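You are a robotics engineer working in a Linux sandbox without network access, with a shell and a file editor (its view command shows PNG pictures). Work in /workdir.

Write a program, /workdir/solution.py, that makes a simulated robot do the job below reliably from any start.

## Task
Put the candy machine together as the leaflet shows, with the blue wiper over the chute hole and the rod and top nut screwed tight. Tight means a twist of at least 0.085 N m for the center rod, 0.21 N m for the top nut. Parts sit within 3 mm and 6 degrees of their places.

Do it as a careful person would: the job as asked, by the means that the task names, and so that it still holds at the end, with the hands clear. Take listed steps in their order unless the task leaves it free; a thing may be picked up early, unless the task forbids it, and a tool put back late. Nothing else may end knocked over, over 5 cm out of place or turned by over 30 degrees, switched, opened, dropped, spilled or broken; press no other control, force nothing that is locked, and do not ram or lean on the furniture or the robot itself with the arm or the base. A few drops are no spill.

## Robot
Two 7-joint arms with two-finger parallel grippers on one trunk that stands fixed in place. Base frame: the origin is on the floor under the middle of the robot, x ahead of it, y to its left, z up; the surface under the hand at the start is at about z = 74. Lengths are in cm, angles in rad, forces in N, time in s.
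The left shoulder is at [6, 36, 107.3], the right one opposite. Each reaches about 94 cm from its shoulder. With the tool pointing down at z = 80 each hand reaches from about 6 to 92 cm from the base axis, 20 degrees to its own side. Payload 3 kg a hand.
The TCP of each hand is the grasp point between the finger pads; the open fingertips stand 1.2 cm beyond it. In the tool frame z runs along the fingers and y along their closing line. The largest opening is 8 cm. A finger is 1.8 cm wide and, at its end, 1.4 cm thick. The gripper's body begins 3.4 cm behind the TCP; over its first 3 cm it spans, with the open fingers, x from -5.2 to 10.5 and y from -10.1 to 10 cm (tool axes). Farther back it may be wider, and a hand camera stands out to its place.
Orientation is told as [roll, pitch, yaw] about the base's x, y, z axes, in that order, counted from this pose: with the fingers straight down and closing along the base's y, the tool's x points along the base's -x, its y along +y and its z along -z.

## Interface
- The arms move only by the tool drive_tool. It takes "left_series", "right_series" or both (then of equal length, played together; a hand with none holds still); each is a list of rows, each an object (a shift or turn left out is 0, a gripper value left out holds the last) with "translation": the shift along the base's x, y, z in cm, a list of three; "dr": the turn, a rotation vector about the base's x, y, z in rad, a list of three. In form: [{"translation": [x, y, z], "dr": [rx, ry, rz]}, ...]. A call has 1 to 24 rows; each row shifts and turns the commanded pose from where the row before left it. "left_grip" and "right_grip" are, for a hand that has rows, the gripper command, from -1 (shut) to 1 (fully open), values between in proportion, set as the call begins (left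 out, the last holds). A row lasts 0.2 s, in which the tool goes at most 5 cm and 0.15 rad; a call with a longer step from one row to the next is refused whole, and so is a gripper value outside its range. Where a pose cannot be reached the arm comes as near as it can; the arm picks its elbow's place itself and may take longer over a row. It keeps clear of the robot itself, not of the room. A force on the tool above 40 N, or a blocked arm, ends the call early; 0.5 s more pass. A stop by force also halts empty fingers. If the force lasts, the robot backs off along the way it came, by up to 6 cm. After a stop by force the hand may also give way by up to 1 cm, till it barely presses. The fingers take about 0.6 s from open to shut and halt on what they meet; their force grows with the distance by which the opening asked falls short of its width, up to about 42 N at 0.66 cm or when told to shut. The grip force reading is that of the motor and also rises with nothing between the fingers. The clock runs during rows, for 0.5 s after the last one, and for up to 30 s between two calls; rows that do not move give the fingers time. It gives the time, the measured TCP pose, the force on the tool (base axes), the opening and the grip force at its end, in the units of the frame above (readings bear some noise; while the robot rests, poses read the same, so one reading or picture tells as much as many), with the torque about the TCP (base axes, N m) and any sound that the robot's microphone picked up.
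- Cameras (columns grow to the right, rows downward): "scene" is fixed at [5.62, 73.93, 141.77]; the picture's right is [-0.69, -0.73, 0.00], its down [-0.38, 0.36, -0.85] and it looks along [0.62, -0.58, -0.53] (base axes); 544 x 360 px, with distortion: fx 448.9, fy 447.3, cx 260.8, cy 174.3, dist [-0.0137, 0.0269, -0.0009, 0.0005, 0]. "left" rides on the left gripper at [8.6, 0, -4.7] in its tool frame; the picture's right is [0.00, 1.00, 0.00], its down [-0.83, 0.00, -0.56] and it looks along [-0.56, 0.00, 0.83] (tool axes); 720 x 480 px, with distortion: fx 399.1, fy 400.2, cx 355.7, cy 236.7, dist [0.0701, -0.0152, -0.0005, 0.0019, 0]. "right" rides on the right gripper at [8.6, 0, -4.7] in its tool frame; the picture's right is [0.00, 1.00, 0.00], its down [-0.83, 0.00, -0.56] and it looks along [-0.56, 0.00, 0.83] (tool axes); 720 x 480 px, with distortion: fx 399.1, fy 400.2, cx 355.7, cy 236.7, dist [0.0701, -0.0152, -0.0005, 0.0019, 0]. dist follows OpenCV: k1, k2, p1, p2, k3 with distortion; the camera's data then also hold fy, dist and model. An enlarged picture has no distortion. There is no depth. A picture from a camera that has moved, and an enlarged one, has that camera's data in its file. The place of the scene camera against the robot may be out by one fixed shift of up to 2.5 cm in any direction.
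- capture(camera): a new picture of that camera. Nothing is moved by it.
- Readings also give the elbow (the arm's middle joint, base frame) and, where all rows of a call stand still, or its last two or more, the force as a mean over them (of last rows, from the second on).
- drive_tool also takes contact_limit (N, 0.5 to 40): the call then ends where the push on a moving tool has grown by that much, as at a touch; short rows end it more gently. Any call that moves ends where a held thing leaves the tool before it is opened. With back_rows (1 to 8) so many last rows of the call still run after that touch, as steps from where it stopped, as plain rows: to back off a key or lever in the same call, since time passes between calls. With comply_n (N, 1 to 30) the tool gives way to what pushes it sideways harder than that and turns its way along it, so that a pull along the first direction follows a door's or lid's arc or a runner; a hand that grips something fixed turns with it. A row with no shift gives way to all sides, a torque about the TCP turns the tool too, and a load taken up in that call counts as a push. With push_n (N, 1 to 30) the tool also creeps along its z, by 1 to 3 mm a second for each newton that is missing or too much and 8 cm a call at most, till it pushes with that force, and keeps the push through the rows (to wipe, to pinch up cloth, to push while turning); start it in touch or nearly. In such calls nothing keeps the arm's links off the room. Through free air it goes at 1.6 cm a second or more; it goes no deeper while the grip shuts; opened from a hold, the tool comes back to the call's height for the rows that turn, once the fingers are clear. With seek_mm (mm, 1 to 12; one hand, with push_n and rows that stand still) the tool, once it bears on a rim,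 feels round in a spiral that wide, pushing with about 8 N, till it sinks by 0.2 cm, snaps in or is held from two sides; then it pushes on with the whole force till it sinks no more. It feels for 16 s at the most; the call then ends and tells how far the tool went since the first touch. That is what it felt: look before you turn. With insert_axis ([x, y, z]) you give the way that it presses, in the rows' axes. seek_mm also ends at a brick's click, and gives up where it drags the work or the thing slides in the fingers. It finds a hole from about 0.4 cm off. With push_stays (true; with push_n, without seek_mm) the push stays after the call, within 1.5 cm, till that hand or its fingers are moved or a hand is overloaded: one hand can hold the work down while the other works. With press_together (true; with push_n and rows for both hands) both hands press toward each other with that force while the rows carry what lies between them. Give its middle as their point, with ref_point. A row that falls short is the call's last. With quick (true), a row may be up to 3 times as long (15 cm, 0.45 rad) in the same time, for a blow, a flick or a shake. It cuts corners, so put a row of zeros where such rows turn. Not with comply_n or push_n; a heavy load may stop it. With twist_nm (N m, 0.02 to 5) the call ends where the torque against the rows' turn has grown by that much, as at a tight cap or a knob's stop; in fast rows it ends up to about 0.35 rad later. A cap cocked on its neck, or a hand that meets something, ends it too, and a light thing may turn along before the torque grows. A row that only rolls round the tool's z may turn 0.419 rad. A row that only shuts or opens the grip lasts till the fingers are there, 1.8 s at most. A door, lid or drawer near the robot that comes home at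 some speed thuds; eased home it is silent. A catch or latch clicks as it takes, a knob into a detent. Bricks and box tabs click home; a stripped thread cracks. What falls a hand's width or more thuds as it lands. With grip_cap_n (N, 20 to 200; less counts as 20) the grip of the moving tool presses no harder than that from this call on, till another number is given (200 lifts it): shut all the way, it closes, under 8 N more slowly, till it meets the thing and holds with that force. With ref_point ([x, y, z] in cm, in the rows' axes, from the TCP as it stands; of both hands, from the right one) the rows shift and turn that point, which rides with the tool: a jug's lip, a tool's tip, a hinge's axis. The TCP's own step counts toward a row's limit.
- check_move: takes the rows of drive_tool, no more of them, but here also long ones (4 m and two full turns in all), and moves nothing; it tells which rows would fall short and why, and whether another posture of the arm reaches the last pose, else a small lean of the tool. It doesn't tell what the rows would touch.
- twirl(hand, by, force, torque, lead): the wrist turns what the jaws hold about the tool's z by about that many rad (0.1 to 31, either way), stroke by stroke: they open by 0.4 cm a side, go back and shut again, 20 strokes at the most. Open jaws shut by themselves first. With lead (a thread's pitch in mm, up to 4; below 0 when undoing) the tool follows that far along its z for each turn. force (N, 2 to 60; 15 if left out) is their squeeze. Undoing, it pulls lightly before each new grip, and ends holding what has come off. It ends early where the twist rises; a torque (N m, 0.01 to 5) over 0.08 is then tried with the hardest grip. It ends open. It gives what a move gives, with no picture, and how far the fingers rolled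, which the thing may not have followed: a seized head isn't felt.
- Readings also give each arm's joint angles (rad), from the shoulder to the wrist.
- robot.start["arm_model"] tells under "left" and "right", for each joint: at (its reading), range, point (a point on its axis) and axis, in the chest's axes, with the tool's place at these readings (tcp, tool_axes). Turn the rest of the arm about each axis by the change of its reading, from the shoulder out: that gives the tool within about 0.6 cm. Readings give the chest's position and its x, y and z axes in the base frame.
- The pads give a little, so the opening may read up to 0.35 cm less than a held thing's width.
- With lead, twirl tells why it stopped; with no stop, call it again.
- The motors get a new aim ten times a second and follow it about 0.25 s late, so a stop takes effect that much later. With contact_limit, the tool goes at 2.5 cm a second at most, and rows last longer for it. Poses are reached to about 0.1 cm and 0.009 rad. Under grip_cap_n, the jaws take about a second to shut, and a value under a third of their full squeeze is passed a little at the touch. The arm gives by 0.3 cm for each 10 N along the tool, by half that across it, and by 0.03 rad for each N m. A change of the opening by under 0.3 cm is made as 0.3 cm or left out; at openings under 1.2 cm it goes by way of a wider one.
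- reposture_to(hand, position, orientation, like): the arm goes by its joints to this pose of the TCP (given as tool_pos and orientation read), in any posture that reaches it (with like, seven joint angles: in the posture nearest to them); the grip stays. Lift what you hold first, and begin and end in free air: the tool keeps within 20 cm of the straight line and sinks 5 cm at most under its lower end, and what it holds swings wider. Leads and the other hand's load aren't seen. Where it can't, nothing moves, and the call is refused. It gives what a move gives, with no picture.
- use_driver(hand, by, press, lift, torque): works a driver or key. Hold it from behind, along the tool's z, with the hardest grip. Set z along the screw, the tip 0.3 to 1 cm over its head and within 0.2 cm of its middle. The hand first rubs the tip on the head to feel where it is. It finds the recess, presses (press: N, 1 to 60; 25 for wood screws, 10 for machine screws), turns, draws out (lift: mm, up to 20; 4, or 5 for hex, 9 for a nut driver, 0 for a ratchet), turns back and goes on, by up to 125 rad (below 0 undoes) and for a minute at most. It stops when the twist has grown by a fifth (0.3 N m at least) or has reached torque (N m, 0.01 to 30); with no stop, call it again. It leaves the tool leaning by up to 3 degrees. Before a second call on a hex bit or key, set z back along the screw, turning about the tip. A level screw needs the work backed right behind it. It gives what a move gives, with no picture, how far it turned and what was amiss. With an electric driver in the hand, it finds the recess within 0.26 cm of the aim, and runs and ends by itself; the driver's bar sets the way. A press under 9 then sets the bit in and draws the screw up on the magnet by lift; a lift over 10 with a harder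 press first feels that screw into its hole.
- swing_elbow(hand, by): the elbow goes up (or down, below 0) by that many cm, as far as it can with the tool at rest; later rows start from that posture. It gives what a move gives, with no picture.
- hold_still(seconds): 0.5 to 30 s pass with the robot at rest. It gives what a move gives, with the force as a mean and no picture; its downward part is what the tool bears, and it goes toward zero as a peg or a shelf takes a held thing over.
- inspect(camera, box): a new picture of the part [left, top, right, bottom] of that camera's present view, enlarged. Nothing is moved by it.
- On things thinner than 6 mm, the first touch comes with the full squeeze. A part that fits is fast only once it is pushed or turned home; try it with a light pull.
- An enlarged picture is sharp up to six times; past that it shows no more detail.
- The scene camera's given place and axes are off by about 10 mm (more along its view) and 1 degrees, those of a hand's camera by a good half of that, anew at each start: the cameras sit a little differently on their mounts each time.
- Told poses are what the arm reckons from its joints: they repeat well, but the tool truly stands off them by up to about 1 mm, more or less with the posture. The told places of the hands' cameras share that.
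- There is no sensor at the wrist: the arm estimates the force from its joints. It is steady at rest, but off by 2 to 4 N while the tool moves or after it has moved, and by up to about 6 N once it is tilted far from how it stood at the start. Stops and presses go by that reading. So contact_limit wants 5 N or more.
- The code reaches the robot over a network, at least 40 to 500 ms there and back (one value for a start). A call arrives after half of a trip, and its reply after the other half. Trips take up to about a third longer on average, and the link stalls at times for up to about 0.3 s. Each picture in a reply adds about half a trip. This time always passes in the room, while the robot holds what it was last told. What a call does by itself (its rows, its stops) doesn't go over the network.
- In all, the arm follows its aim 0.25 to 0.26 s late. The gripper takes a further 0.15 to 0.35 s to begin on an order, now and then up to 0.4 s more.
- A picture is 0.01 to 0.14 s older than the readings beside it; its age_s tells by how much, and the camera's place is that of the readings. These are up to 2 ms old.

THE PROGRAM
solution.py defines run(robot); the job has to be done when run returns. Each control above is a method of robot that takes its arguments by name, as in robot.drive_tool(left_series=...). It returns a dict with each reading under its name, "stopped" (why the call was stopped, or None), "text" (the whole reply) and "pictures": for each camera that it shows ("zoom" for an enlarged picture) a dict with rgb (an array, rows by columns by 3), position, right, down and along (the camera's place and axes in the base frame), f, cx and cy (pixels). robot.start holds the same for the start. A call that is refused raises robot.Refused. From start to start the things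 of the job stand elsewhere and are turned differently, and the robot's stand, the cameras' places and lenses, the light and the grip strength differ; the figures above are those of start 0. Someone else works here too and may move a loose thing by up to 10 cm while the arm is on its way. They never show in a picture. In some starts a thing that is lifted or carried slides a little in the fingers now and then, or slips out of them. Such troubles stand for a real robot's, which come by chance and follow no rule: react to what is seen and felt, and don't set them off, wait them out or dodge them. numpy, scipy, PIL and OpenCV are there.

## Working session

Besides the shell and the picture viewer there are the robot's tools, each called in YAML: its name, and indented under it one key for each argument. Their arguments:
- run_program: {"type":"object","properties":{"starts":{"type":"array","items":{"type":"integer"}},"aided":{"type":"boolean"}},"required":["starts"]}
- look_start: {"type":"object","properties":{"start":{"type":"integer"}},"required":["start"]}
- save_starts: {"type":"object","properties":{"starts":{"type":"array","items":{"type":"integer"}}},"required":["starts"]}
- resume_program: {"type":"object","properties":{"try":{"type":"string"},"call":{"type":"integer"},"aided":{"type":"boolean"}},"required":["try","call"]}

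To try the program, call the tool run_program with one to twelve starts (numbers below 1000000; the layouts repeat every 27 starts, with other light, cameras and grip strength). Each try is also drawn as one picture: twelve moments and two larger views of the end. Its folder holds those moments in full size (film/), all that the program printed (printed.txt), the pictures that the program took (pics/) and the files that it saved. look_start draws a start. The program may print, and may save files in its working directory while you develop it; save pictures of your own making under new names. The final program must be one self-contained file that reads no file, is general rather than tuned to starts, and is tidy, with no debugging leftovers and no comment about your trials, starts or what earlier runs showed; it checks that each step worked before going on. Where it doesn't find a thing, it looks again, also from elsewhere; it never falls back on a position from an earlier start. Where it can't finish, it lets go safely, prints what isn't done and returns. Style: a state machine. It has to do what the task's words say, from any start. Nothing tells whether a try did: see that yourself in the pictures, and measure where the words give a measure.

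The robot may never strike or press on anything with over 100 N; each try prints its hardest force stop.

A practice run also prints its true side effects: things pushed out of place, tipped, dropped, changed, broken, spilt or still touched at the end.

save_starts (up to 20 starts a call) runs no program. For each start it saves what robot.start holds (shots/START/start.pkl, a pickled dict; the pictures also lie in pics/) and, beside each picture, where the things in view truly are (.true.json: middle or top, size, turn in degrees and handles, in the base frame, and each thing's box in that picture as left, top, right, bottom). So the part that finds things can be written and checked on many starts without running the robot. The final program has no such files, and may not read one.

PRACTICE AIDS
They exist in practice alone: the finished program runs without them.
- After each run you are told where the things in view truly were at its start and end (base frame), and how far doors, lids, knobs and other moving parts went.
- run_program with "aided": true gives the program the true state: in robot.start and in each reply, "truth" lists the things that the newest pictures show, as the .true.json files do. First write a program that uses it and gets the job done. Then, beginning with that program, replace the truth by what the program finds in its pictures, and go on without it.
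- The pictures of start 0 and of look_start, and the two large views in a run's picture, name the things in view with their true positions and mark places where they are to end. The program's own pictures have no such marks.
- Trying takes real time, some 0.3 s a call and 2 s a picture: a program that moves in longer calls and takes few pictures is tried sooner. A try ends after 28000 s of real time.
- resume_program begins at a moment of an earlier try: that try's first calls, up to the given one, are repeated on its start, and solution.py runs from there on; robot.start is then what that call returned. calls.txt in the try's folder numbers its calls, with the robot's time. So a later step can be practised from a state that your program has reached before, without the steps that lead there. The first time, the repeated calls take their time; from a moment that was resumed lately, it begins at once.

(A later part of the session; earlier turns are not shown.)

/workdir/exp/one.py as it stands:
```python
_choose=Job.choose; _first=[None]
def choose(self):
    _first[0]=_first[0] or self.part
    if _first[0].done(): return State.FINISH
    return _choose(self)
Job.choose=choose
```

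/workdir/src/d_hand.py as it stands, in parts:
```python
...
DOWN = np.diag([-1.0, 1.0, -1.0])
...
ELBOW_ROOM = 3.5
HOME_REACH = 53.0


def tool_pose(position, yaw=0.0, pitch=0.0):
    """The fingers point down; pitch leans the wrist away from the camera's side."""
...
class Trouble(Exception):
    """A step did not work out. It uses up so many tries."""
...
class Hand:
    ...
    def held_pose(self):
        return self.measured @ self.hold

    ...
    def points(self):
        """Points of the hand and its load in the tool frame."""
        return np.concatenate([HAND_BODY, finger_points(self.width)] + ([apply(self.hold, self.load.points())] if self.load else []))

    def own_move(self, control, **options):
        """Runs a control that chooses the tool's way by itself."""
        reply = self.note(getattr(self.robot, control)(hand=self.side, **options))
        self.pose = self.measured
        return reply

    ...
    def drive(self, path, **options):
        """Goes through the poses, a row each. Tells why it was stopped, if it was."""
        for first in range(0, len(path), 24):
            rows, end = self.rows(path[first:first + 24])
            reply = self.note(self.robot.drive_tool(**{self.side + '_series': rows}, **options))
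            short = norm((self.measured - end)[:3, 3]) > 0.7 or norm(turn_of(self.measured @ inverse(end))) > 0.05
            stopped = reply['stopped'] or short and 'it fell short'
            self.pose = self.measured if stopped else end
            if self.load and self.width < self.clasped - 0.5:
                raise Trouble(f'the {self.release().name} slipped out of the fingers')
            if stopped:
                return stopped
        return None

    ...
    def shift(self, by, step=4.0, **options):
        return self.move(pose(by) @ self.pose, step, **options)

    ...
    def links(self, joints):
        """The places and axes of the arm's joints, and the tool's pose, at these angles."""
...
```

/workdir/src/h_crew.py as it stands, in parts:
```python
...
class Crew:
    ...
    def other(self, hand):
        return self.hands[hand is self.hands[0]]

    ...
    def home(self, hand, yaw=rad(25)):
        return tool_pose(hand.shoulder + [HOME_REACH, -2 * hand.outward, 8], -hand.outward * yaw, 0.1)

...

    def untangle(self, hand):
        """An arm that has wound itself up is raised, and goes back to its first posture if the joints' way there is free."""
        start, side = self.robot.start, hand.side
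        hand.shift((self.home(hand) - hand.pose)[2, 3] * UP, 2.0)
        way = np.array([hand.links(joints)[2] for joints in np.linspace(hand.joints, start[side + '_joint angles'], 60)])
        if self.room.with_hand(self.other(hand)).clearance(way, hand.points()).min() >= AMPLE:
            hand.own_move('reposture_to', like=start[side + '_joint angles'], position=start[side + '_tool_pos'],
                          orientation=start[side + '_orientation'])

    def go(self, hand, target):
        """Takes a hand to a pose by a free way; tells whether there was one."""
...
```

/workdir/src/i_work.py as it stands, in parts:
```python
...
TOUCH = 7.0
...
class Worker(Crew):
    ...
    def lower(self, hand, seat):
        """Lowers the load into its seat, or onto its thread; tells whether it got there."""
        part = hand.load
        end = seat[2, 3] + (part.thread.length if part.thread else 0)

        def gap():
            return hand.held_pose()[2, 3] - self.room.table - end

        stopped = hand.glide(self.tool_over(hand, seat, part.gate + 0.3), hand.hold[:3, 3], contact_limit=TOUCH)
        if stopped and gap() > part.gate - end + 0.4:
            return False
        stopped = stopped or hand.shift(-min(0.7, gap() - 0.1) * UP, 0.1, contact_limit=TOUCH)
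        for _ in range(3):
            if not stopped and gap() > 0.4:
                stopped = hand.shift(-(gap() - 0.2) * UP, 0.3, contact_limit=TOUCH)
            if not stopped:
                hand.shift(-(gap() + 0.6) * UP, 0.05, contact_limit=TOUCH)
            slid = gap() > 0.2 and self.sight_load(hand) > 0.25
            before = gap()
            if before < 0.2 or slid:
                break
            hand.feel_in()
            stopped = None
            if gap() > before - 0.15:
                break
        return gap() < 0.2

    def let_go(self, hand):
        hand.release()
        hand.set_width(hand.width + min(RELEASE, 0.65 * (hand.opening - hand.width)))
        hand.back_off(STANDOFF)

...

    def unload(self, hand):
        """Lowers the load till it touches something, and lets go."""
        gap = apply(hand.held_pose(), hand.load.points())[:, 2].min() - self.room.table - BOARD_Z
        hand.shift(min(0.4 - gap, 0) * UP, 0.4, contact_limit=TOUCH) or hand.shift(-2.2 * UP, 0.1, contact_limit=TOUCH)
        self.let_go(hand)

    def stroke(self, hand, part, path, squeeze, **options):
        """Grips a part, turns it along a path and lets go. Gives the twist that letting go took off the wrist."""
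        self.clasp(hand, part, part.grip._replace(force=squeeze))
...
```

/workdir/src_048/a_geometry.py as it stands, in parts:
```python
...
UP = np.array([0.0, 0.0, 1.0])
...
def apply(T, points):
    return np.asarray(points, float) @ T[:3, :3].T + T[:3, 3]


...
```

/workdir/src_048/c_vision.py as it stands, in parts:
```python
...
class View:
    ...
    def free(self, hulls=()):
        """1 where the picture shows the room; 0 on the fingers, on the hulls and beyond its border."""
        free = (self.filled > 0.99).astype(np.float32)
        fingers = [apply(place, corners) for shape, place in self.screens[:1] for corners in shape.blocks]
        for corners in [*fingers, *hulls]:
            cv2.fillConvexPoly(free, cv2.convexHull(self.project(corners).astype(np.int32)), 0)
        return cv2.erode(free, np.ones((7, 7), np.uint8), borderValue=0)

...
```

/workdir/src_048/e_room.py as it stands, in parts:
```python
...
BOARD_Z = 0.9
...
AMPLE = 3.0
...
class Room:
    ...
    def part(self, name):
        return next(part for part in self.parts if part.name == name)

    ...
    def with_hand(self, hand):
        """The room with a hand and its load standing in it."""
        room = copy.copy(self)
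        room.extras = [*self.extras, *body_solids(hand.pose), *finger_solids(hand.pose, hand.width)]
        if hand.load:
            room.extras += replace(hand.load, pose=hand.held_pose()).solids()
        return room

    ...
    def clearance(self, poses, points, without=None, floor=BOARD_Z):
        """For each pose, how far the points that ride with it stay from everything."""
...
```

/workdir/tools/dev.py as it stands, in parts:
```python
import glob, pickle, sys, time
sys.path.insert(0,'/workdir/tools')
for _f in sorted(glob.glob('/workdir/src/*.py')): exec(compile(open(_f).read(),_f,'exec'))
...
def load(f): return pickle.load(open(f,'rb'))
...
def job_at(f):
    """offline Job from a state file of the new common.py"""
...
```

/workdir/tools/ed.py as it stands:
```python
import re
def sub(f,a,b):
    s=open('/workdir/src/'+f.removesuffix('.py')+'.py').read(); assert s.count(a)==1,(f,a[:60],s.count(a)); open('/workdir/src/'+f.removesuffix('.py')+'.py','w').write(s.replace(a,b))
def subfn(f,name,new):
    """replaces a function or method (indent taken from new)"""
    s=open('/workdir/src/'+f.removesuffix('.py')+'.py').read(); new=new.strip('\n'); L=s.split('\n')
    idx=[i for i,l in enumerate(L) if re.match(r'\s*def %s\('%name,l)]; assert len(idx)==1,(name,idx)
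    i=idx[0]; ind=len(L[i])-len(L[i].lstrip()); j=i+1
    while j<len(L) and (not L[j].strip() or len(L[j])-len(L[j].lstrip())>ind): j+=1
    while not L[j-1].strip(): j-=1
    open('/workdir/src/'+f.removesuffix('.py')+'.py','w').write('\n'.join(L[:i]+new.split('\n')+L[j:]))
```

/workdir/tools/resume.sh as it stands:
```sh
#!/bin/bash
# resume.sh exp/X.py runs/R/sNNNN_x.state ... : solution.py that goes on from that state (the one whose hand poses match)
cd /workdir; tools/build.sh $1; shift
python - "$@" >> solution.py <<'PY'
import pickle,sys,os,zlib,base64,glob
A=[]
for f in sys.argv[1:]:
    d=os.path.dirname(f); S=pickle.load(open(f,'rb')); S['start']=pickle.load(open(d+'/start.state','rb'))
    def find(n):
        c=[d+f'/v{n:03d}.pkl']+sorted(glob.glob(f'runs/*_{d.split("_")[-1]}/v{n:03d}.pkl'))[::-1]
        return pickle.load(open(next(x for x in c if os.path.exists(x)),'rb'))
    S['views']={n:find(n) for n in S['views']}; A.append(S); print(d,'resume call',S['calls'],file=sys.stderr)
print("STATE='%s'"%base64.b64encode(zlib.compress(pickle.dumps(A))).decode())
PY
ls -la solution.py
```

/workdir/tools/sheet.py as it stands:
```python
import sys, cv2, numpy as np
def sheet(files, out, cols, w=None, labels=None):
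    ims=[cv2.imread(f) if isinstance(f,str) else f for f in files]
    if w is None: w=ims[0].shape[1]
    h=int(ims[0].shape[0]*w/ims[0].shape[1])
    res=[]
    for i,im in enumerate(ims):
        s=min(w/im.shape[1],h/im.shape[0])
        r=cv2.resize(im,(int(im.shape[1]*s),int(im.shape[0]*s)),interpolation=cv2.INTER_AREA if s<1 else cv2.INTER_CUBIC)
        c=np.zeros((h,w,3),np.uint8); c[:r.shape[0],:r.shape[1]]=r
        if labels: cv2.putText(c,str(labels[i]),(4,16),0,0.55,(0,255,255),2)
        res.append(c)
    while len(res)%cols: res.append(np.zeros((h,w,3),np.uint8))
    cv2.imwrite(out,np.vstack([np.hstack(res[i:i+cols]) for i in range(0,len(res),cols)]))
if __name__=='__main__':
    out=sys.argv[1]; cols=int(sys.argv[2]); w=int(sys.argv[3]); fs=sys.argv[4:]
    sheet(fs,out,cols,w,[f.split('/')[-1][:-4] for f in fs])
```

```bash
cd /workdir && sed -n 274,446p runs/048_start1012/log.txt | cut -c1-250 | sed -n '1,76p;140,173p'
```

```text
== PICK rod call 269 t=408
 > pick rod
 > reach_round rod
    r drive1 right_grip=-0.19999999999999996 c270 t=411 at [ 58.97 -34.05 115.22] w=3.24 g=0 F=[-0.1  0.5 -0.1] M=[-0.06  0.1   0.04] e=-0 off [-0.03 -0.06 -0.06]  
    l drive11  c272 t=414 at [ 58.94  33.96 115.33] w=3.70 g=0 F=[ 0.  -0.5 -0.4] M=[-0.05  0.29  0.07] e=-0 off [-0.06 -0.05  0.05]  
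    l go True [ 59.   34.  115.3] lean 6 yaw -25 off 0.09 swing 0 j=[ 0.1 -0.  -0.   1.9 -0.   1.4 -0.4]
    r drive15  c274 t=418 at [ 80.57 -22.26  88.3 ] w=3.24 g=0 F=[-0.1 -0.4 -1. ] M=[-0.02  0.   -0.01] e=-9 off [-0.09 -0.05 -0.04]  
    r go True [ 80.7 -22.2  88.3] lean 30 yaw 104 off 0.11 swing 3 j=[ 0.3  0.9 -0.   1.2 -0.6  1.1 -1.2]
  refine rod v[49] s=0.77 [ 81.356 -25.25   75.163] lean 0.7@55 yaw -1.3 d [-0.044 -0.126 -0.078] r [-0.6  0.5 -0. ] (0.1s)
  search rod v[49] s=0.79 [ 81.399 -25.323  75.162] lean 1.0@85 yaw -3.6 d [-0.001 -0.199 -0.078] r [-1.   0.2 -2.3] (0.7s)
    r drive10 contact_limit=7.0 c277 t=422 at [ 81.23 -24.58  84.29] w=3.24 g=0 F=[-0.4  0.6  0.2] M=[-0.14 -0.01 -0.02] e=-8 off [ 0.01 -0.13 -0.07]  
    r drive3 contact_limit=7.0 c278 t=424 at [ 81.26 -24.8   83.69] w=3.24 g=0 F=[-0.7  0.3 -1.2] M=[-0.18 -0.09  0.07] e=-8 off [-0.05 -0.12 -0.06]  
    r drive3 contact_limit=7.0 c279 t=425 at [ 81.36 -25.    83.32] w=3.24 g=0 F=[0.1 0.1 0.3] M=[-0.05 -0.03 -0.21] e=-8 off [-0.04 -0.12 -0.04]  
    r drive3 contact_limit=7.0 c280 t=426 at [ 81.46 -25.15  82.99] w=3.24 g=0 F=[-0.7  0.8  1.3] M=[-0.1  -0.02  0.06] e=-8 off [ 0.01 -0.09 -0.07]  
    r drive1 right_grip=-1.0 grip_cap_n=40 c281 t=427 at [ 81.46 -25.15  82.98] w=1.31 g=35 F=[-0.5  0.7  1.3] M=[-0.1  -0.03  0.06] e=-8 off [ 0.01 -0.09 -0.08]  
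 > lift_clear
    r drive9 contact_limit=15 c282 t=430 at [ 81.47 -25.14  85.5 ] w=1.31 g=35 F=[-0.3  0.7 -1.5] M=[-0.16 -0.19 -0.1 ] e=-8 off [ 0.02 -0.08 -0.06]  
    r drive4  c283 t=431 at [ 80.96 -23.62  89.1 ] w=1.31 g=35 F=[ 0.7 -0.5 -1.8] M=[-0.13  0.15  0.  ] e=-8 off [-0.13 -0.02 -0.06]  
  refine rod v[50] s=0.77 [ 80.955 -23.628  81.278] lean 0.5@78 yaw -1.7 d [ 0.104  0.102 -0.005] r [ 0.1 -0.3 -0.4] (0.1s)
  search rod v[50] s=0.79 [ 80.935 -23.579  81.127] lean 0.6@60 yaw -3.5 d [ 0.084  0.151 -0.156] r [ 0.1 -0.1 -2.2] (0.8s)
== FIT rod call 285 t=432
 > carry
    r drive19  c287 t=438 at [79.05 10.15 97.8 ] w=1.31 g=35 F=[-0.4  0.2 -1.7] M=[ 0.03 -0.23  0.05] e=-14 off [-0.06 -0.04 -0.09]  
    r swing_elbow {'by': 20} c288 t=439 at [79.04 10.12 97.8 ] w=1.31 g=35 F=[ 0.4  0.4 -1.3] M=[-0.05 -0.06  0.11] e=-15 stopped=None | []
    r drive1  c289 t=440 at [79.14 10.2  97.91] w=1.31 g=35 F=[ 0.4  0.8 -1.5] M=[-0.09 -0.2   0.07] e=-15 off [0.03 0.01 0.02]  
    r go True [79.1 10.2 97.9] lean 30 yaw -165 off 0.04 swing 16 j=[ 0.5  1.   0.2  1.  -0.4  0.7 -2.6]
 > aim
    r drive1 contact_limit=7.0 c290 t=441 at [79.13 10.21 97.88] w=1.31 g=35 F=[ 0.3  0.8 -1.7] M=[-0.09 -0.2   0.06] e=-15 off [ 0.02  0.02 -0.01]  
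  refine rod v[51] s=0.73 [79.019 10.212 90.024] lean 0.1@119 yaw 90.3 d [ 0.004 -0.013 -0.044] r [-0.3 -0.2  0.4] (0.1s)
  search rod v[51] s=0.74 [79.005 10.206 89.975] lean 0.1@109 yaw 90.1 d [-0.01  -0.019 -0.093] r [-0.3 -0.1  0.1] (0.9s)
  search machine v[52] s=0.69 [78.922 10.174 74.048] lean 0.2@-165 yaw 179.9 d [-0.087 -0.006 -0.028] r [ 0.  -0.2 -0.1] (2.0s)
  refine machine v[52, 53] s=0.69 [78.875 10.168 74.007] lean 0.1@24 yaw -180.0 d [-0.135 -0.012 -0.069] r [-0.   0.1  0.1] (0.6s)
  refine machine v[52, 53] s=0.69 [78.873 10.167 74.006] lean 0.1@24 yaw -180.0 d [-0.049 -0.007 -0.043] r [-0.   0.1  0.1] (0.6s)
  refine machine v[52, 53] s=0.70 [78.894 10.171 74.015] lean 0.1@176 yaw 180.0 d [-0.028 -0.003 -0.033] r [-0.1  0.1  0.1] (0.6s)
 > lower
    r drive3 contact_limit=7.0 c297 t=451 at [79.08 10.17 96.76] w=1.31 g=35 F=[ 1.5  0.2 -0.2] M=[ 0.03  0.15 -0.1 ] e=-15 off [ 0.02 -0.01 -0.  ]  
    r drive3 contact_limit=7.0 c298 t=452 at [79.08 10.18 96.08] w=1.31 g=35 F=[0.  0.1 0.3] M=[ 0.03 -0.05  0.01] e=-15 off [ 0.06 -0.    0.02]  
    r drive4 contact_limit=7.0 c299 t=454 at [79.05 10.17 95.65] w=1.31 g=35 F=[ 0.7 -0.6 -0.5] M=[ 0.04 -0.21  0.08] e=-15 off [ 0.09 -0.01  0.04]  
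    r drive3 contact_limit=7.0 c300 t=455 at [78.95 10.22 95.29] w=1.31 g=35 F=[ 0.6  0.8 -0.9] M=[-0.27 -0.06  0.06] e=-15 off [0.03 0.04 0.03]  
    r drive8 contact_limit=7.0 c301 t=457 at [79.06 10.23 94.69] w=1.31 g=35 F=[3.9 1.5 1.7] M=[-0.05 -0.29  0.13] e=-15 off [0.14 0.05 0.13]  
    r drive19 contact_limit=7.0 c302 t=460 at [79.06 10.24 94.69] w=1.31 g=35 F=[ 0.4 -0.4  0.7] M=[ 0.13 -0.25  0.15] e=-15 off [0.14 0.06 1.06] STOP stopped in row 14 (right hand): TOUCH 
  refine rod v[54] s=0.83 [79.01  10.214 86.81 ] lean 0.7@178 yaw 90.5 d [ 0.044 -0.054 -0.024] r [-0.1 -0.5  0.3] (0.1s)
  search rod v[54] s=0.87 [78.943 10.198 86.579] lean 0.6@26 yaw 87.2 d [-0.024 -0.069 -0.255] r [-0.4  0.7 -3. ] (0.9s)
    r drive2 push_n=8 seek_mm=3 insert_axis=[0, 0, -1] c305 t=480 at [79.09 10.26 94.67] w=1.31 g=35 F=[0.8 3.7 5.5] M=[ 0.02 -0.35 -0.01] e=-15 off [ 0.03  0.02 -0.02]  ['the right tool went since the first touch: [0.04, 0.03, -0.01]']
!! TROUBLE the rod does not go down into its seat
== RECOVER rod call 305 t=480
 > withdraw
 > withdraw
    r drive1 right_grip=-1.0 c306 t=481 at [79.09 10.26 94.67] w=1.31 g=35 F=[-1.2  2.6  7. ] M=[-0.19 -0.17 -0.02] e=-15 off [0. 0. 0.]  
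 > lift_clear
    r drive7 contact_limit=15 c307 t=483 at [79.1  10.06 97.27] w=1.31 g=35 F=[ 0.1  0.4 -1.8] M=[ 0.04 -0.25 -0.09] e=-15 off [ 0.01 -0.2  -0.62]  
== FIT rod call 307 t=483
 > carry
    r drive4  c309 t=484 at [79.03  9.96 97.33] w=1.31 g=35 F=[ 0.3 -0.1 -0.8] M=[ 0.23 -0.1  -0.15] e=-13 off [ 0.01 -0.26 -0.56]  
    r swing_elbow {'by': 20} c310 t=485 at [79.01 10.04 97.32] w=1.31 g=35 F=[ 0.3  0.3 -0.6] M=[ 0.26 -0.04  0.08] e=-15 stopped=None | []
    r drive1  c311 t=486 at [79.06 10.18 97.86] w=1.31 g=35 F=[-0.5  0.4 -1.7] M=[ 0.03 -0.17 -0.12] e=-16 off [ 0.04 -0.04 -0.03]  
    r go True [79.  10.2 97.9] lean 29 yaw -150 off 0.06 swing 5 j=[ 0.5  0.9  0.1  1.1 -0.1  0.7 -3.1]
 > aim
    r drive1 contact_limit=7.0 c312 t=487 at [79.07 10.15 97.86] w=1.31 g=35 F=[-0.9 -0.2 -1.2] M=[ 0.08 -0.17 -0.16] e=-16 off [ 0.05 -0.07 -0.03]  
  refine rod v[55] s=0.74 [78.924 10.211 89.924] lean 0.7@-78 yaw 104.4 d [ 0.022  0.091 -0.058] r [ 0.6 -0.1 -0.5] (0.1s)
  search rod v[55] s=0.74 [78.881 10.196 89.716] lean 1.0@-29 yaw 109.5 d [-0.021  0.076 -0.266] r [0.4 0.6 4.6] (0.9s)
  search machine v[56] s=0.68 [78.926 10.146 74.029] lean 0.1@93 yaw -178.9 d [ 0.039 -0.027  0.022] r [-0.1 -0.   1.1] (2.1s)
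  refine machine v[56, 57] s=0.66 [78.916 10.147 74.013] lean 0.1@73 yaw -179.9 d [ 0.03  -0.026  0.005] r [-0.1  0.   0.1] (0.6s)
  refine machine v[56, 57] s=0.69 [78.918 10.147 74.016] lean 0.1@78 yaw -178.9 d [-0.007  0.001 -0.013] r [-0.1  0.   1.1] (0.6s)
  refine machine v[56, 57] s=0.69 [78.919 10.142 74.016] lean 0.1@81 yaw -178.9 d [-0.007 -0.003 -0.013] r [-0.  0. -0.] (0.6s)
 > lower
    r drive3 contact_limit=7.0 c319 t=497 at [79.09 10.18 96.78] w=1.31 g=35 F=[ 0.5 -0.2 -0.2] M=[ 0.04 -0.11 -0.08] e=-16 off [ 0.06 -0.03 -0.07]  
    r drive3 contact_limit=7.0 c320 t=499 at [79.02 10.15 96.13] w=1.31 g=35 F=[0.2 0.3 0.2] M=[ 0.06 -0.03 -0.04] e=-16 off [ 0.03 -0.06 -0.02]  
    r drive4 contact_limit=7.0 c321 t=500 at [79.06 10.16 95.69] w=1.31 g=35 F=[-0.4 -0.2 -1.1] M=[ 0.08 -0.2   0.14] e=-16 off [ 0.05 -0.07 -0.01]  
    r drive3 contact_limit=7.0 c322 t=501 at [79.03 10.24 95.29] w=1.31 g=35 F=[ 0.2  0.4 -1.5] M=[ 0.11 -0.19 -0.3 ] e=-16 off [ 0.03 -0.01 -0.06]  
    r drive8 contact_limit=7.0 c323 t=503 at [79.09 10.28 94.71] w=1.31 g=35 F=[ 1.5  0.7 -0.9] M=[-0.13 -0.13  0.03] e=-16 off [0.09 0.03 0.06]  
    r drive18 contact_limit=7.0 c324 t=506 at [79.09 10.28 94.71] w=1.31 g=35 F=[1.4 0.6 0.3] M=[-0.08 -0.16  0.01] e=-16 off [0.09 0.03 0.92] STOP stopped in row 11 (right hand): TOUCH 
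  refine rod v[58] s=0.80 [79.033 10.225 86.8  ] lean 0.3@140 yaw 105.3 d [ 0.048 -0.042  0.027] r [-0.4 -0.1  0.4] (0.1s)
  search rod v[58] s=0.85 [79.017 10.213 86.699] lean 0.9@45 yaw 104.0 d [ 0.032 -0.054 -0.073] r [-0.8  0.8 -0.9] (0.9s)
    r drive2 push_n=8 seek_mm=3 insert_axis=[0, 0, -1] c327 t=526 at [79.14  9.98 94.75] w=1.31 g=35 F=[-3.1  8.3  6. ] M=[ 0.27 -0.05  0.02] e=-15 off [ 0.05 -0.3   0.04]  ['the right tool went since the first touch: [0.12, -0.29, 0.07]']
!! TROUBLE the rod does not go down into its seat
  search rod v[67] s=0.91 [64.979  1.268 80.382] lean 0.4@87 yaw 4.0 d [ 0.032 -0.143 -0.186] r [-0.1  0.   4.2] (0.8s)
== FIT rod call 383 t=626
 > carry
    l drive21  c385 t=632 at [79.03 10.19 98.02] w=1.36 g=35 F=[-1.  -0.2  0.4] M=[-0.02  0.27  0.06] e=-3 off [ 0.01  0.02 -0.05]  
    l swing_elbow {'by': 20} c386 t=633 at [79.03 10.21 97.98] w=1.36 g=35 F=[2.1 0.3 0.6] M=[-0.07  0.52  0.06] e=-4 stopped=None | []
    l drive1  c387 t=634 at [79.06 10.22 98.1 ] w=1.36 g=34 F=[0.7 0.5 1. ] M=[-0.08  0.43  0.03] e=-4 off [0.04 0.05 0.03]  
    l go True [79.  10.2 98.1] lean 11 yaw 165 off 0.07 swing 21 j=[ 0.   0.8  0.5  1.3 -0.4  1.  -2.9]
 > aim
    l drive1 contact_limit=7.0 c388 t=634 at [79.05 10.19 98.08] w=1.36 g=36 F=[0.9 0.4 0.8] M=[-0.07  0.44  0.03] e=-4 off [0.03 0.02 0.01]  
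  refine rod v[68] s=0.87 [79.03  10.209 90.047] lean 0.2@-27 yaw -120.1 d [ 0.019 -0.008  0.016] r [-0.  0.  0.] (0.1s)
  search rod v[68] s=0.87 [79.032 10.208 90.05 ] lean 0.3@-27 yaw -121.7 d [ 0.021 -0.009  0.019] r [-0.   0.  -1.5] (0.9s)
  search machine v[69] s=0.77 [79.098 10.221 74.097] lean 0.3@160 yaw 175.7 d [0.084 0.047 0.077] r [-0.1 -0.3 -4.2] (1.6s)
  refine machine v[69, 70] s=0.77 [79.067 10.239 74.086] lean 0.1@-174 yaw -178.8 d [0.052 0.065 0.066] r [ 0.  -0.1  1.2] (0.5s)
  refine machine v[69, 70] s=0.77 [79.077 10.243 74.088] lean 0.2@-167 yaw -179.5 d [-0.022  0.022 -0.009] r [ 0.  -0.2  0.6] (0.5s)
  refine machine v[69, 70] s=0.77 [79.108 10.22  74.091] lean 0.3@159 yaw 175.9 d [ 0.009 -0.001 -0.006] r [-0.  -0.1  0.3] (0.6s)
 > lower
    l drive3 contact_limit=7.0 c395 t=644 at [79.   10.15 97.03] w=1.36 g=35 F=[-1.3  0.7  0.5] M=[0.07 0.22 0.14] e=-4 off [-0.03 -0.05  0.01]  
    l drive3 contact_limit=7.0 c396 t=646 at [79.05 10.15 96.35] w=1.36 g=35 F=[ 0.1 -0.2  1.1] M=[0.17 0.32 0.04] e=-4 off [ 0.   -0.05  0.03]  
    l drive4 contact_limit=7.0 c397 t=647 at [79.03 10.16 95.88] w=1.36 g=35 F=[-0.4  0.7  1. ] M=[0.14 0.23 0.  ] e=-4 off [ 0.   -0.05  0.01]  
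    l drive3 contact_limit=7.0 c398 t=648 at [79.06 10.16 95.53] w=1.36 g=35 F=[-1.7  0.9  0.9] M=[0.15 0.17 0.04] e=-4 off [ 0.03 -0.06  0.01]  
    l drive8 contact_limit=7.0 c399 t=650 at [79.08 10.16 94.83] w=1.36 g=35 F=[0.3 1.1 0.4] M=[-0.01  0.4   0.06] e=-4 off [ 0.05 -0.06  0.01]  
    l drive17 contact_limit=7.0 c400 t=654 at [79.05 10.23 94.64] w=1.33 g=35 F=[1.9 0.9 2.4] M=[0.06 0.55 0.06] e=-4 off [0.02 0.01 0.63] STOP stopped in row 14 (left hand): TOUCH 
 > let_go
    l drive1 left_grip=-0.36749999999999994 c401 t=655 at [79.04 10.23 94.64] w=2.53 g=0 F=[1.7 0.8 2. ] M=[0.05 0.58 0.05] e=-4 off [-0.01  0.    0.  ]  
    l drive7  c402 t=657 at [ 77.93  10.47 100.52] w=2.53 g=0 F=[-0.4  0.1  0. ] M=[-0.06  0.26  0.14] e=-4 off [-0.02 -0.01 -0.01]  
== CHECK rod call 402 t=657
 > sight_seated rod
  search machine v[71] s=0.78 [79.056 10.224 74.084] lean 0.1@138 yaw 175.1 d [ 0.012 -0.012 -0.003] r [-0.1 -0.1 -6. ] (1.9s)
  refine machine v[71, 72] s=0.78 [79.027 10.231 74.091] lean 0.1@24 yaw -179.3 d [-0.017 -0.005  0.005] r [-0.   0.1 -0.4] (0.5s)
  refine machine v[71, 72] s=0.78 [79.026 10.231 74.091] lean 0.1@22 yaw -179.3 d [-0.03   0.007  0.007] r [-0.   0.1 -0.4] (0.5s)
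  refine machine v[71, 72] s=0.78 [79.066 10.225 74.083] lean 0.2@151 yaw 175.2 d [ 0.01   0.    -0.001] r [-0.  -0.1  0.1] (0.5s)
  refine rod v[73] s=0.83 [79.033 10.251 86.599] lean 0.2@-36 yaw -118.8 d [-0.029 -0.03  -0.009] r [-0.3  0.1 -0. ] (0.1s)
  search rod v[73] s=0.83 [79.033 10.251 86.592] lean 0.1@-39 yaw -119.4 d [-0.029 -0.029 -0.015] r [-0.3  0.1 -0.6] (0.8s)
  SEAT rod [0.004 0.608 0.003]
```

```bash
cd /workdir && grep -v "go False" runs/049_start1000/log.txt | cut -c1-250 | sed -n '1,30p'; grep "go False" runs/049_start1000/log.txt | sed -n '1p;20p;40p;60p'; tail -20 runs/049_start1000/log.txt | cut -c1-250
```

```text
== RECOVER gear call 201 t=334
 > withdraw
 > withdraw
    r drive1 right_grip=-1.0 c202 t=335 at [ 36.4  -42.37  82.3 ] w=2.11 g=31 F=[-0.6 -2.3 -0.7] M=[ 0.36 -0.27  0.03] e=-31 off [0. 0. 0.]  
 > lift_clear
    r drive5 contact_limit=15 c203 t=337 at [ 36.46 -42.31  83.79] w=2.11 g=31 F=[-1.4 -1.  -0.7] M=[ 0.18 -0.13 -0.07] e=-31 off [ 0.06  0.06 -0.01]  
    r drive4  c204 t=338 at [ 36.43 -42.31  87.84] w=2.11 g=31 F=[-1.8 -1.3  1. ] M=[ 0.27 -0.22  0.04] e=-27 off [0.03 0.06 0.04]  
 > untangle
    r drive14  c205 t=340 at [ 36.44 -42.4   96.  ] w=2.11 g=31 F=[-1.1 -1.1 -0.6] M=[ 0.15 -0.16  0.08] e=-10 off [  0.04  -0.03 -19.31] STOP it fell short 
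    REFUSED reposture_to it found no way there; nothing moved
!! TROUBLE it found no way there; nothing moved
== RECOVER gear call 206 t=340
 > withdraw
 > withdraw
    r drive1 right_grip=-1.0 c207 t=341 at [ 36.46 -42.36  96.02] w=2.11 g=31 F=[-1.4 -1.  -0.5] M=[ 0.14 -0.18  0.1 ] e=-10 off [0.02 0.04 0.02]  
 > lift_clear
    r drive5 contact_limit=15 c208 t=342 at [ 36.45 -42.37  96.17] w=2.11 g=31 F=[-2.3 -0.8 -1.4] M=[ 0.14 -0.33  0.03] e=-10 off [ 0.01  0.03 -1.33] STOP it fell short 
    r drive4  c209 t=342 at [ 36.45 -42.39  96.3 ] w=2.11 g=31 F=[-1.3  0.6 -0.3] M=[ 0.08 -0.31  0.02] e=-10 off [ 0.   -0.02 -3.87] STOP it fell short 
== FIT gear call 209 t=342
 > carry
!! TROUBLE no way leads to the next place
== RECOVER gear call 214 t=342
 > withdraw
 > withdraw
    r drive1 right_grip=-1.0 c215 t=344 at [ 36.45 -42.37  96.31] w=2.11 g=31 F=[-1.3  0.7 -0.3] M=[ 0.06 -0.3   0.01] e=-10 off [0.   0.02 0.01]  
 > lift_clear
    r drive5 contact_limit=15 c216 t=345 at [ 36.41 -42.46  96.45] w=2.11 g=31 F=[-1.9 -2.  -0.5] M=[ 0.31 -0.31  0.07] e=-10 off [-0.04 -0.07 -1.35] STOP it fell short 
    r drive4  c217 t=346 at [ 36.41 -42.46  96.6 ] w=2.11 g=31 F=[-1.4 -2.1 -0.3] M=[ 0.29 -0.39  0.06] e=-9 off [ 0.    0.   -3.85] STOP it fell short 
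== SET_DOWN gear call 217 t=346
 > set_down
    r go False [ 63.1 -41.5  94.5] lean 33 yaw 74 off 26.70 swing 17 j=[-0.7 -0.3  1.3  2.9  2.  -0.6 -3.6]
    r go False [ 63.1 -41.5  94.5] lean 33 yaw -46 off 26.81 swing 17 j=[-0.6 -0.3  1.2  2.9  1.9 -0.6 -3.7]
    r go False [ 13.5 -70.8  81.5] lean 33 yaw -0 off 39.78 swing 17 j=[-0.6 -0.3  1.1  2.9  1.9 -0.6 -3.7]
    r go False [ 17.9 -66.7  81.5] lean 33 yaw -45 off 34.63 swing 17 j=[-0.5 -0.3  1.   2.9  1.9 -0.6 -3.6]
    r go False [ 13.5 -70.8  81.5] lean 33 yaw -0 off 40.09 swing 17 j=[-0.5 -0.4  1.   2.9  1.9 -0.6 -3.6]
    r go False [ 15.6 -73.   81.5] lean 33 yaw -0 off 40.49 swing 17 j=[-0.5 -0.4  1.   2.9  1.9 -0.6 -3.6]
    r go False [ 78.  -16.7  81.5] lean 33 yaw -105 off 52.24 swing 17 j=[-0.5 -0.4  1.   2.9  1.9 -0.6 -3.6]
    r go False [ 17.9 -66.7  81.5] lean 33 yaw -45 off 34.83 swing 17 j=[-0.5 -0.4  1.   2.9  1.9 -0.6 -3.6]
    r go False [ 15.7 -68.8  81.5] lean 33 yaw -30 off 37.43 swing 17 j=[-0.5 -0.4  1.   2.9  1.9 -0.6 -3.6]
    r go False [ 19.9 -68.8  81.5] lean 33 yaw -45 off 35.30 swing 17 j=[-0.5 -0.4  1.   2.9  1.9 -0.6 -3.6]
    r go False [ 22.  -71.   81.5] lean 33 yaw -15 off 36.01 swing 17 j=[-0.5 -0.4  1.   2.9  1.9 -0.6 -3.6]
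    r go False [ 17.8 -70.9  81.5] lean 33 yaw -30 off 37.87 swing 17 j=[-0.5 -0.4  1.   2.9  1.9 -0.6 -3.6]
    r go False [ 19.9 -73.1  81.5] lean 33 yaw -30 off 38.53 swing 17 j=[-0.5 -0.4  1.   2.9  1.9 -0.6 -3.6]
    r go False [ 17.7 -75.2  81.5] lean 33 yaw -0 off 41.11 swing 17 j=[-0.5 -0.4  1.   2.9  1.9 -0.6 -3.6]
    r go False [ 80.1 -18.8  81.5] lean 33 yaw -105 off 52.90 swing 17 j=[-0.5 -0.4  1.   2.9  1.9 -0.6 -3.6]
    r go False [ 37.1 -56.4  81.5] lean 33 yaw -120 off 22.05 swing 17 j=[-0.5 -0.4  1.   2.9  1.9 -0.6 -3.6]
 > unload
    r drive50 contact_limit=7.0 c283 t=408 at [ 36.5  -43.08  79.42] w=2.11 g=31 F=[-1.7 -0.7  0.9] M=[ 0.25 -0.2   0.1 ] e=-32 off [0.   0.   0.04]  
    r drive23 contact_limit=7.0 c284 t=412 at [ 36.51 -43.08  78.03] w=2.11 g=32 F=[-2.4 -1.7  1.9] M=[ 0.31 -0.23  0.1 ] e=-32 off [0.01 0.   0.85] STOP stopped in row 18 (right hand): TOUCH 
 > let_go
    r drive1 right_grip=-0.1725000000000001 c285 t=413 at [ 36.51 -43.08  78.03] w=3.31 g=0 F=[-2.4 -1.6  1.8] M=[ 0.3  -0.24  0.09] e=-32 off [0. 0. 0.]  
    r drive6  c286 t=415 at [ 33.55 -39.72  82.05] w=3.31 g=0 F=[-1.1 -2.2 -1.2] M=[ 0.21 -0.21 -0.02] e=-30 off [-0.05 -0.02  0.  ]  
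    r go False [ 59.  -34.  115.3] lean 6 yaw 25 off 42.28 swing 55 j=[-1.1 -1.1  2.3  2.9  2.3  0.1 -3.1]
END t 415.0 calls 286
```

View /workdir/runs/049_start1000/film.png

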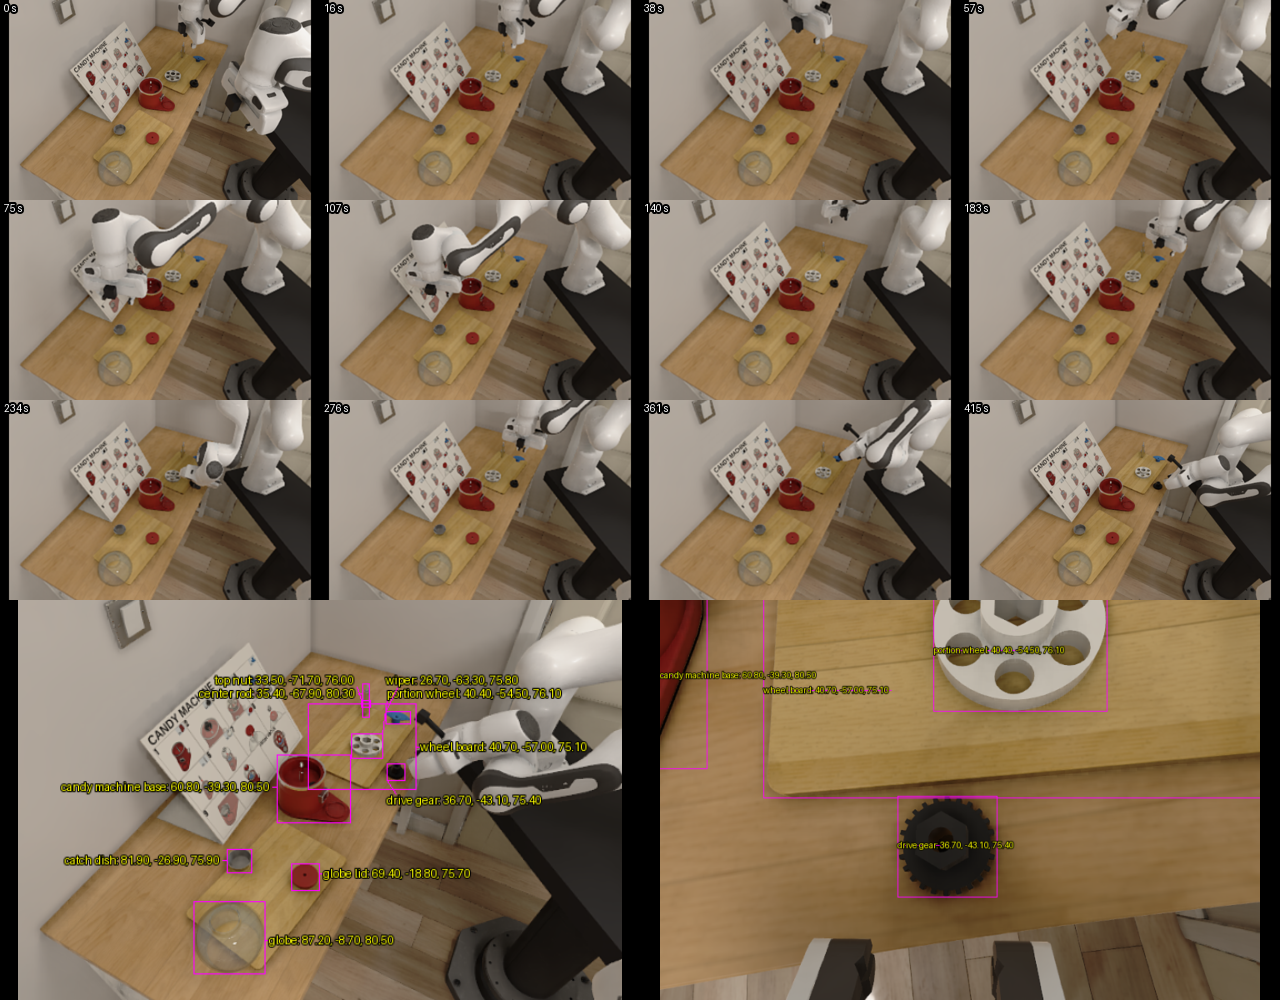

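```bash
cd /workdir && python - <<'E'
import sys; sys.path.insert(0,'/workdir/tools')
from ed import *
subfn('h_crew','untangle','''    def untangle(self, hand):
        """An arm that has wound itself up is raised, and goes back to its first posture if the joints' way there is free."""
        hand.shift((self.home(hand) - hand.pose)[2, 3] * UP, 2.0)
        postures = np.linspace(hand.joints, self.robot.start[hand.side + '_joint angles'], 61)
        way = np.array([hand.links(joints)[2] for joints in postures])
        if self.room.with_hand(self.other(hand)).clearance(way, hand.points()).min() >= AMPLE:
            for joints, tool in zip(postures[12::12], way[12::12]):
                hand.reposture(joints, tool)
''')
subfn('d_hand','unwind','''    def reposture(self, joints, tool):
        """Goes by the joints to a pose of the tool, in the posture that is nearest to these angles."""
        self.own_move('reposture_to', like=[float(angle) for angle in joints], position=tool[:3, 3].tolist(),
                      orientation=Rotation.from_matrix(tool[:3, :3] @ DOWN).as_euler('xyz').tolist())

    def unwind(self):
        """With the upper arm upright, the first and third joints can wind up against each other; this undoes that."""
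        first, second, third, *others = self.joints
        if abs(third) > 0.5 and abs(second) < 0.15:
            with suppress(self.robot.Refused):
                self.reposture([first + third, second * np.cos(third), 0.0, *others], self.measured)
''')
sub('i_work','''            if gap() > before - 0.15:
                break
''','''            if gap() > before - 0.15:
                return gap() < (0.38 if part.thread else 0.2)
''')
E
grep -n -A14 "def untangle" src/h_crew.py; grep -n -B3 -A18 "def reposture" src/d_hand.py
tools/py - <<'E'
from dev import *
job=job_at('/workdir/runs/049_start1000/s0206_recover_gear.state')
w=job.worker; h=w.hands[1]
for q in np.linspace(h.joints,job.robot.start['right_joint angles'],11): print(q.round(2),h.links(q)[2][:3,3].round(1))
E
tools/resume.sh exp/one.py runs/048_start1000/s0200_recover_gear.state
```

```text
29:    def untangle(self, hand):
30-        """An arm that has wound itself up is raised, and goes back to its first posture if the joints' way there is free."""
31-        hand.shift((self.home(hand) - hand.pose)[2, 3] * UP, 2.0)
32-        postures = np.linspace(hand.joints, self.robot.start[hand.side + '_joint angles'], 61)
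33-        way = np.array([hand.links(joints)[2] for joints in postures])
34-        if self.room.with_hand(self.other(hand)).clearance(way, hand.points()).min() >= AMPLE:
35-            for joints, tool in zip(postures[12::12], way[12::12]):
36-                hand.reposture(joints, tool)
37-
38-    def go(self, hand, target):
39-        """Takes a hand to a pose by a free way; tells whether there was one."""
40-        corners = [target] if self.room.machine is None else plan_route(hand, self.room.with_hand(self.other(hand)), target)
41-        if corners is None or not hand.can_follow(corners):
42-            return False
43-        stopped = hand.follow(corners)
266-        self.own_move('swing_elbow', by=20)
267-        self.unwind()
268-
269:    def reposture(self, joints, tool):
270-        """Goes by the joints to a pose of the tool, in the posture that is nearest to these angles."""
271-        self.own_move('reposture_to', like=[float(angle) for angle in joints], position=tool[:3, 3].tolist(),
272-                      orientation=Rotation.from_matrix(tool[:3, :3] @ DOWN).as_euler('xyz').tolist())
273-
274-    def unwind(self):
275-        """With the upper arm upright, the first and third joints can wind up against each other; this undoes that."""
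276-        first, second, third, *others = self.joints
277-        if abs(third) > 0.5 and abs(second) < 0.15:
278-            with suppress(self.robot.Refused):
279-                self.reposture([first + third, second * np.cos(third), 0.0, *others], self.measured)
280-
281-    def settle(self, target):
282-        """In free air, brings the arm back to its usual posture, and the tool back to its target."""
283-        if self.elbow_swing() > rad(20) and self.posture(target)[1] > 0.5:
284-            self.raise_elbow()
285-        self.unwind()
286-        if self.pose is self.measured or norm((self.measured - self.pose)[:3, 3]) > 0.2:
287-            self.pose = self.measured
[-0.76 -0.26  1.29  2.9   1.94 -0.57 -3.64] [ 36.4 -42.4  96. ]
[-0.72 -0.27  1.16  2.87  1.75 -0.42 -3.3 ] [ 41.  -41.4  96.2]
[-0.67 -0.29  1.03  2.85  1.55 -0.27 -2.97] [ 44.8 -40.2  96.8]
[-0.62 -0.31  0.91  2.82  1.36 -0.12 -2.63] [ 47.8 -39.1  97.6]
[-0.58 -0.32  0.78  2.8   1.17  0.03 -2.3 ] [ 49.7 -38.3  98.5]
[-0.53 -0.34  0.65  2.78  0.97  0.17 -1.97] [ 50.7 -37.9  99.4]
[-0.48 -0.36  0.52  2.75  0.78  0.32 -1.63] [ 50.8 -38.2 100.1]
[-0.44 -0.37  0.39  2.73  0.58  0.47 -1.3 ] [ 50.  -39.2 100.7]
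[-0.39 -0.39  0.26  2.7   0.39  0.62 -0.96] [ 48.4 -41.1 101.1]
[-0.34 -0.41  0.13  2.68  0.19  0.77 -0.63] [ 46.1 -43.8 101.5]
[-0.3  -0.42  0.    2.65  0.    0.92 -0.3 ] [ 43.1 -47.3 101.9]
2546 solution.py
-rw-r--r-- 1 agent agent 2470844 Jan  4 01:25 solution.pyruns/048_start1000 resume call 200
```

resume_program:
  try: "048_start1000"
  call: 200

```text
start 1000: the program ran to its end; ended at 415 s after 86 calls; force stops 0; side effects: candy gear on the floor; picture: runs/050_start1000/film.png
truly, at the start (base frame, cm): drive gear middle [37.9, -44.6, 76.0], turned -150.0 degrees; portion wheel middle [46.9, -53.5, 76.1], turned 93.0 degrees; wiper middle [26.7, -63.3, 75.8], turned -41.0 degrees; globe middle [87.2, -8.7, 80.5], turned 85.0 degrees; globe lid middle [69.4, -18.8, 75.7], turned -92.0 degrees; catch dish middle [81.9, -26.9, 75.9], turned -79.0 degrees; center rod middle [35.4, -67.9, 80.3], turned -50.0 degrees; top nut middle [33.5, -71.7, 76.0], turned 102.0 degrees; candy machine handle middle [58.3, -46.4, 78.1], turned to -720.0 degrees (shut -720.0, open 720.0); wheel board middle [40.7, -57.0, 75.1], turned -140.0 degrees; candy machine base middle [60.8, -39.3, 80.5], turned -135.0 degrees; candy machine leaflet middle [77.2, -55.5, 87.3], turned -133.0 degrees
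truly, at the end (base frame, cm): drive gear middle [2.2, -37.3, 1.4], turned -128.0 degrees; portion wheel middle [40.4, -54.5, 76.1], turned 92.0 degrees; wiper middle [26.7, -63.3, 75.8], turned -41.0 degrees; globe middle [87.2, -8.7, 80.5], turned 85.0 degrees; globe lid middle [69.4, -18.8, 75.7], turned -92.0 degrees; catch dish middle [81.9, -26.9, 75.9], turned -79.0 degrees; center rod middle [35.4, -67.9, 80.3], turned -50.0 degrees; top nut middle [33.5, -71.7, 76.0], turned 102.0 degrees; candy machine handle middle [58.3, -46.4, 78.1], turned to -720.0 degrees (shut -720.0, open 720.0); candy machine base middle [60.8, -39.3, 80.5], turned -135.0 degrees; wheel board middle [40.7, -57.0, 75.1], turned -140.0 degrees; candy machine leaflet middle [77.2, -55.5, 87.3], turned -133.0 degrees
truly, parts that move: candy machine handle turns from -720 (shut) to 720 (open) degrees: -720 at the start, -720 to -720 on the way, -720 at the end
recover: it found no way there; nothing moved
fit: no way leads to the next place
set_down: no way leads to the next place
fit: no way leads to the next place
set_down: no way leads to the next place
fit: no way leads to the next place
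set_down: no way leads to the next place
fit: no way leads to the next place
set_down: no way leads to the next place
finish: no way leads to the next place
finish: no way leads to the next place
finish: no way leads the right hand home
not done: the gear is not in its place
not done: the wheel is not in its place
not done: the wiper is not in its place
not done: the rod is not in its place
not done: the globe is not in its place
not done: the lid is not in its place
not done: the nut is not in its place
not done: the dish is not in its place
```

```bash
cd /workdir && grep -v "go False" runs/050_start1000/log.txt | cut -c1-250 | sed -n '8,13p'; tail -9 runs/050_start1000/log.txt | cut -c1-250; tail -5 runs/050_start1000/calls.txt | cut -c1-300; grep -n -i reposture runs/050_start1000/calls.txt | cut -c1-400
```

```text
 > untangle
    r drive14  c205 t=340 at [ 36.44 -42.4   96.  ] w=2.11 g=31 F=[-1.1 -1.1 -0.6] M=[ 0.15 -0.16  0.08] e=-10 off [  0.04  -0.03 -19.31] STOP it fell short 
    r reposture_to {'like': [-0.6694, -0.2912, 1.0344, 2.8494, 1.5544, -0.2703999999999999, -2.9686], 'position': [44.8307430845704, -40.22178289117385, 96.78282950694837], 'orientation': [-0.5621899744904446, 0.4115060935767578, 1.6353550572486706]}
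    REFUSED reposture_to it found no way there; nothing moved
!! TROUBLE it found no way there; nothing moved
== RECOVER gear call 207 t=342
 > unload
    r drive73 contact_limit=7.0 c283 t=411 at [ 45.21 -40.13  94.75] w=2.11 g=31 F=[-3.  -1.8  0.4] M=[ 0.13 -0.24  0.07] e=-7 off [ 0.16  0.02 15.14] STOP it fell short 
 > let_go
    SOUND ['heard: thud']
    r drive1 right_grip=-0.1725000000000001 c284 t=413 at [ 45.22 -40.13  94.75] w=3.31 g=0 F=[-3.  -1.8  0.7] M=[ 0.13 -0.23  0.07] e=-7 off [0.01 0.   0.  ]  ['heard: thud']
    SOUND ['heard: thud']
    r drive6  c285 t=414 at [ 41.27 -38.13  98.93] w=3.31 g=0 F=[-1.  -2.7  0.6] M=[ 0.3  -0.07  0.09] e=-4 off [-0.05  0.09  0.03]  ['heard: thud']
    r go False [ 59.  -34.  115.3] lean 6 yaw 25 off 24.50 swing 9 j=[-0.  -0.3  0.6  3.   1.4 -0.5 -2.7]
END t 414.4 calls 286
281 408.3 s drive_tool
282 411.3 s drive_tool
283 412.6 s drive_tool
284 414.4 s drive_tool
285 414.5 s check_move
131:131 209.2 s reposture_to
206:206 341.7 s reposture_to
```

```bash
cd /workdir && python - <<'E'
import sys; sys.path.insert(0,'/workdir/tools')
from ed import *
sub('d_hand',"HOME_REACH = 53.0\n","HOME_REACH = 53.0\nUSUAL_POSTURE = np.array([0, 0, 0, 1.9, 0, 1.4, 0])\nFELL_SHORT = 'it fell short'\n")
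sub('d_hand',"short and 'it fell short'","short and FELL_SHORT")
subfn('h_crew','untangle','''    def untangle(self, hand):
        """An arm that has wound itself up is raised, and unfolds into its usual posture if the joints' way there is free."""
        hand.shift((self.home(hand) - hand.pose)[2, 3] * UP, 2.0)
        shares = np.minimum(np.linspace(0, [1, 1, 1, 2, 1, 3, 1], 61), 1)
        postures = hand.joints + shares * (USUAL_POSTURE - hand.joints)
        way = np.array([hand.links(joints)[2] for joints in postures])
        if self.room.with_hand(self.other(hand)).clearance(way, hand.points()).min() >= AMPLE:
            for joints, tool in zip(postures[10::10], way[10::10]):
                hand.reposture(joints, tool)
''')
subfn('i_work','unload','''    def unload(self, hand):
        """Lowers the load till it touches something, and lets go."""
        gap = apply(hand.held_pose(), hand.load.points())[:, 2].min() - self.room.table - BOARD_Z
        if FELL_SHORT == (hand.shift(min(0.4 - gap, 0) * UP, 0.4, contact_limit=TOUCH)
                          or hand.shift(-2.2 * UP, 0.1, contact_limit=TOUCH)):
            raise Trouble(f'the {hand.side} hand cannot reach down to put the {hand.load.name} away')
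        self.let_go(hand)
''')
E
tools/py - <<'E'
from dev import *
job=job_at('/workdir/runs/049_start1000/s0206_recover_gear.state')
w=job.worker; h=w.hands[1]
for q in h.joints+np.minimum(np.linspace(0, [1, 1, 1, 2, 1, 3, 1], 13), 1)*(USUAL_POSTURE-h.joints): print(q.round(2),h.links(q)[2][:3,3].round(1),h.links(q)[2][:3,2].round(1))
E
tools/resume.sh exp/one.py runs/048_start1000/s0200_recover_gear.state
```

```text
[-0.76 -0.26  1.29  2.9   1.94 -0.57 -3.64] [ 36.4 -42.4  96. ] [ 0.4 -0.6 -0.7]
[-0.7  -0.24  1.19  2.73  1.78 -0.08 -3.33] [ 46.5 -30.2  93.8] [ 0.5 -0.  -0.8]
[-0.64 -0.22  1.08  2.57  1.62  0.42 -3.03] [ 51.7 -16.6  97.5] [ 0.4  0.5 -0.8]
[-0.57 -0.19  0.97  2.4   1.46  0.91 -2.73] [ 51.1  -6.1 105. ] [ 0.1  0.8 -0.6]
[-0.51 -0.17  0.86  2.23  1.3   1.4  -2.42] [ 46.   -1.2 113.4] [-0.3  0.8 -0.4]
[-0.45 -0.15  0.75  2.07  1.13  1.4  -2.12] [ 49.8  -3.  119. ] [-0.3  0.8 -0.5]
[-0.38 -0.13  0.65  1.9   0.97  1.4  -1.82] [ 53.5  -5.7 124.6] [-0.2  0.8 -0.6]
[-0.32 -0.11  0.54  1.9   0.81  1.4  -1.52] [ 55.  -10.3 122.2] [-0.1  0.7 -0.7]
[-0.25 -0.09  0.43  1.9   0.65  1.4  -1.21] [ 56.2 -15.1 119.9] [-0.1  0.6 -0.8]
[-0.19 -0.06  0.32  1.9   0.49  1.4  -0.91] [ 57.2 -20.1 117.6] [-0.1  0.4 -0.9]
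[-0.13 -0.04  0.22  1.9   0.32  1.4  -0.61] [ 58.  -25.3 115.6] [-0.1  0.3 -0.9]
[-0.06 -0.02  0.11  1.9   0.16  1.4  -0.3 ] [ 58.5 -30.6 113.8] [-0.1  0.2 -1. ]
[0.  0.  0.  1.9 0.  1.4 0. ] [ 58.7 -36.  112.5] [-0.2 -0.  -1. ]
2551 solution.py
-rw-r--r-- 1 agent agent 2471119 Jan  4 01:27 solution.pyruns/048_start1000 resume call 200
```

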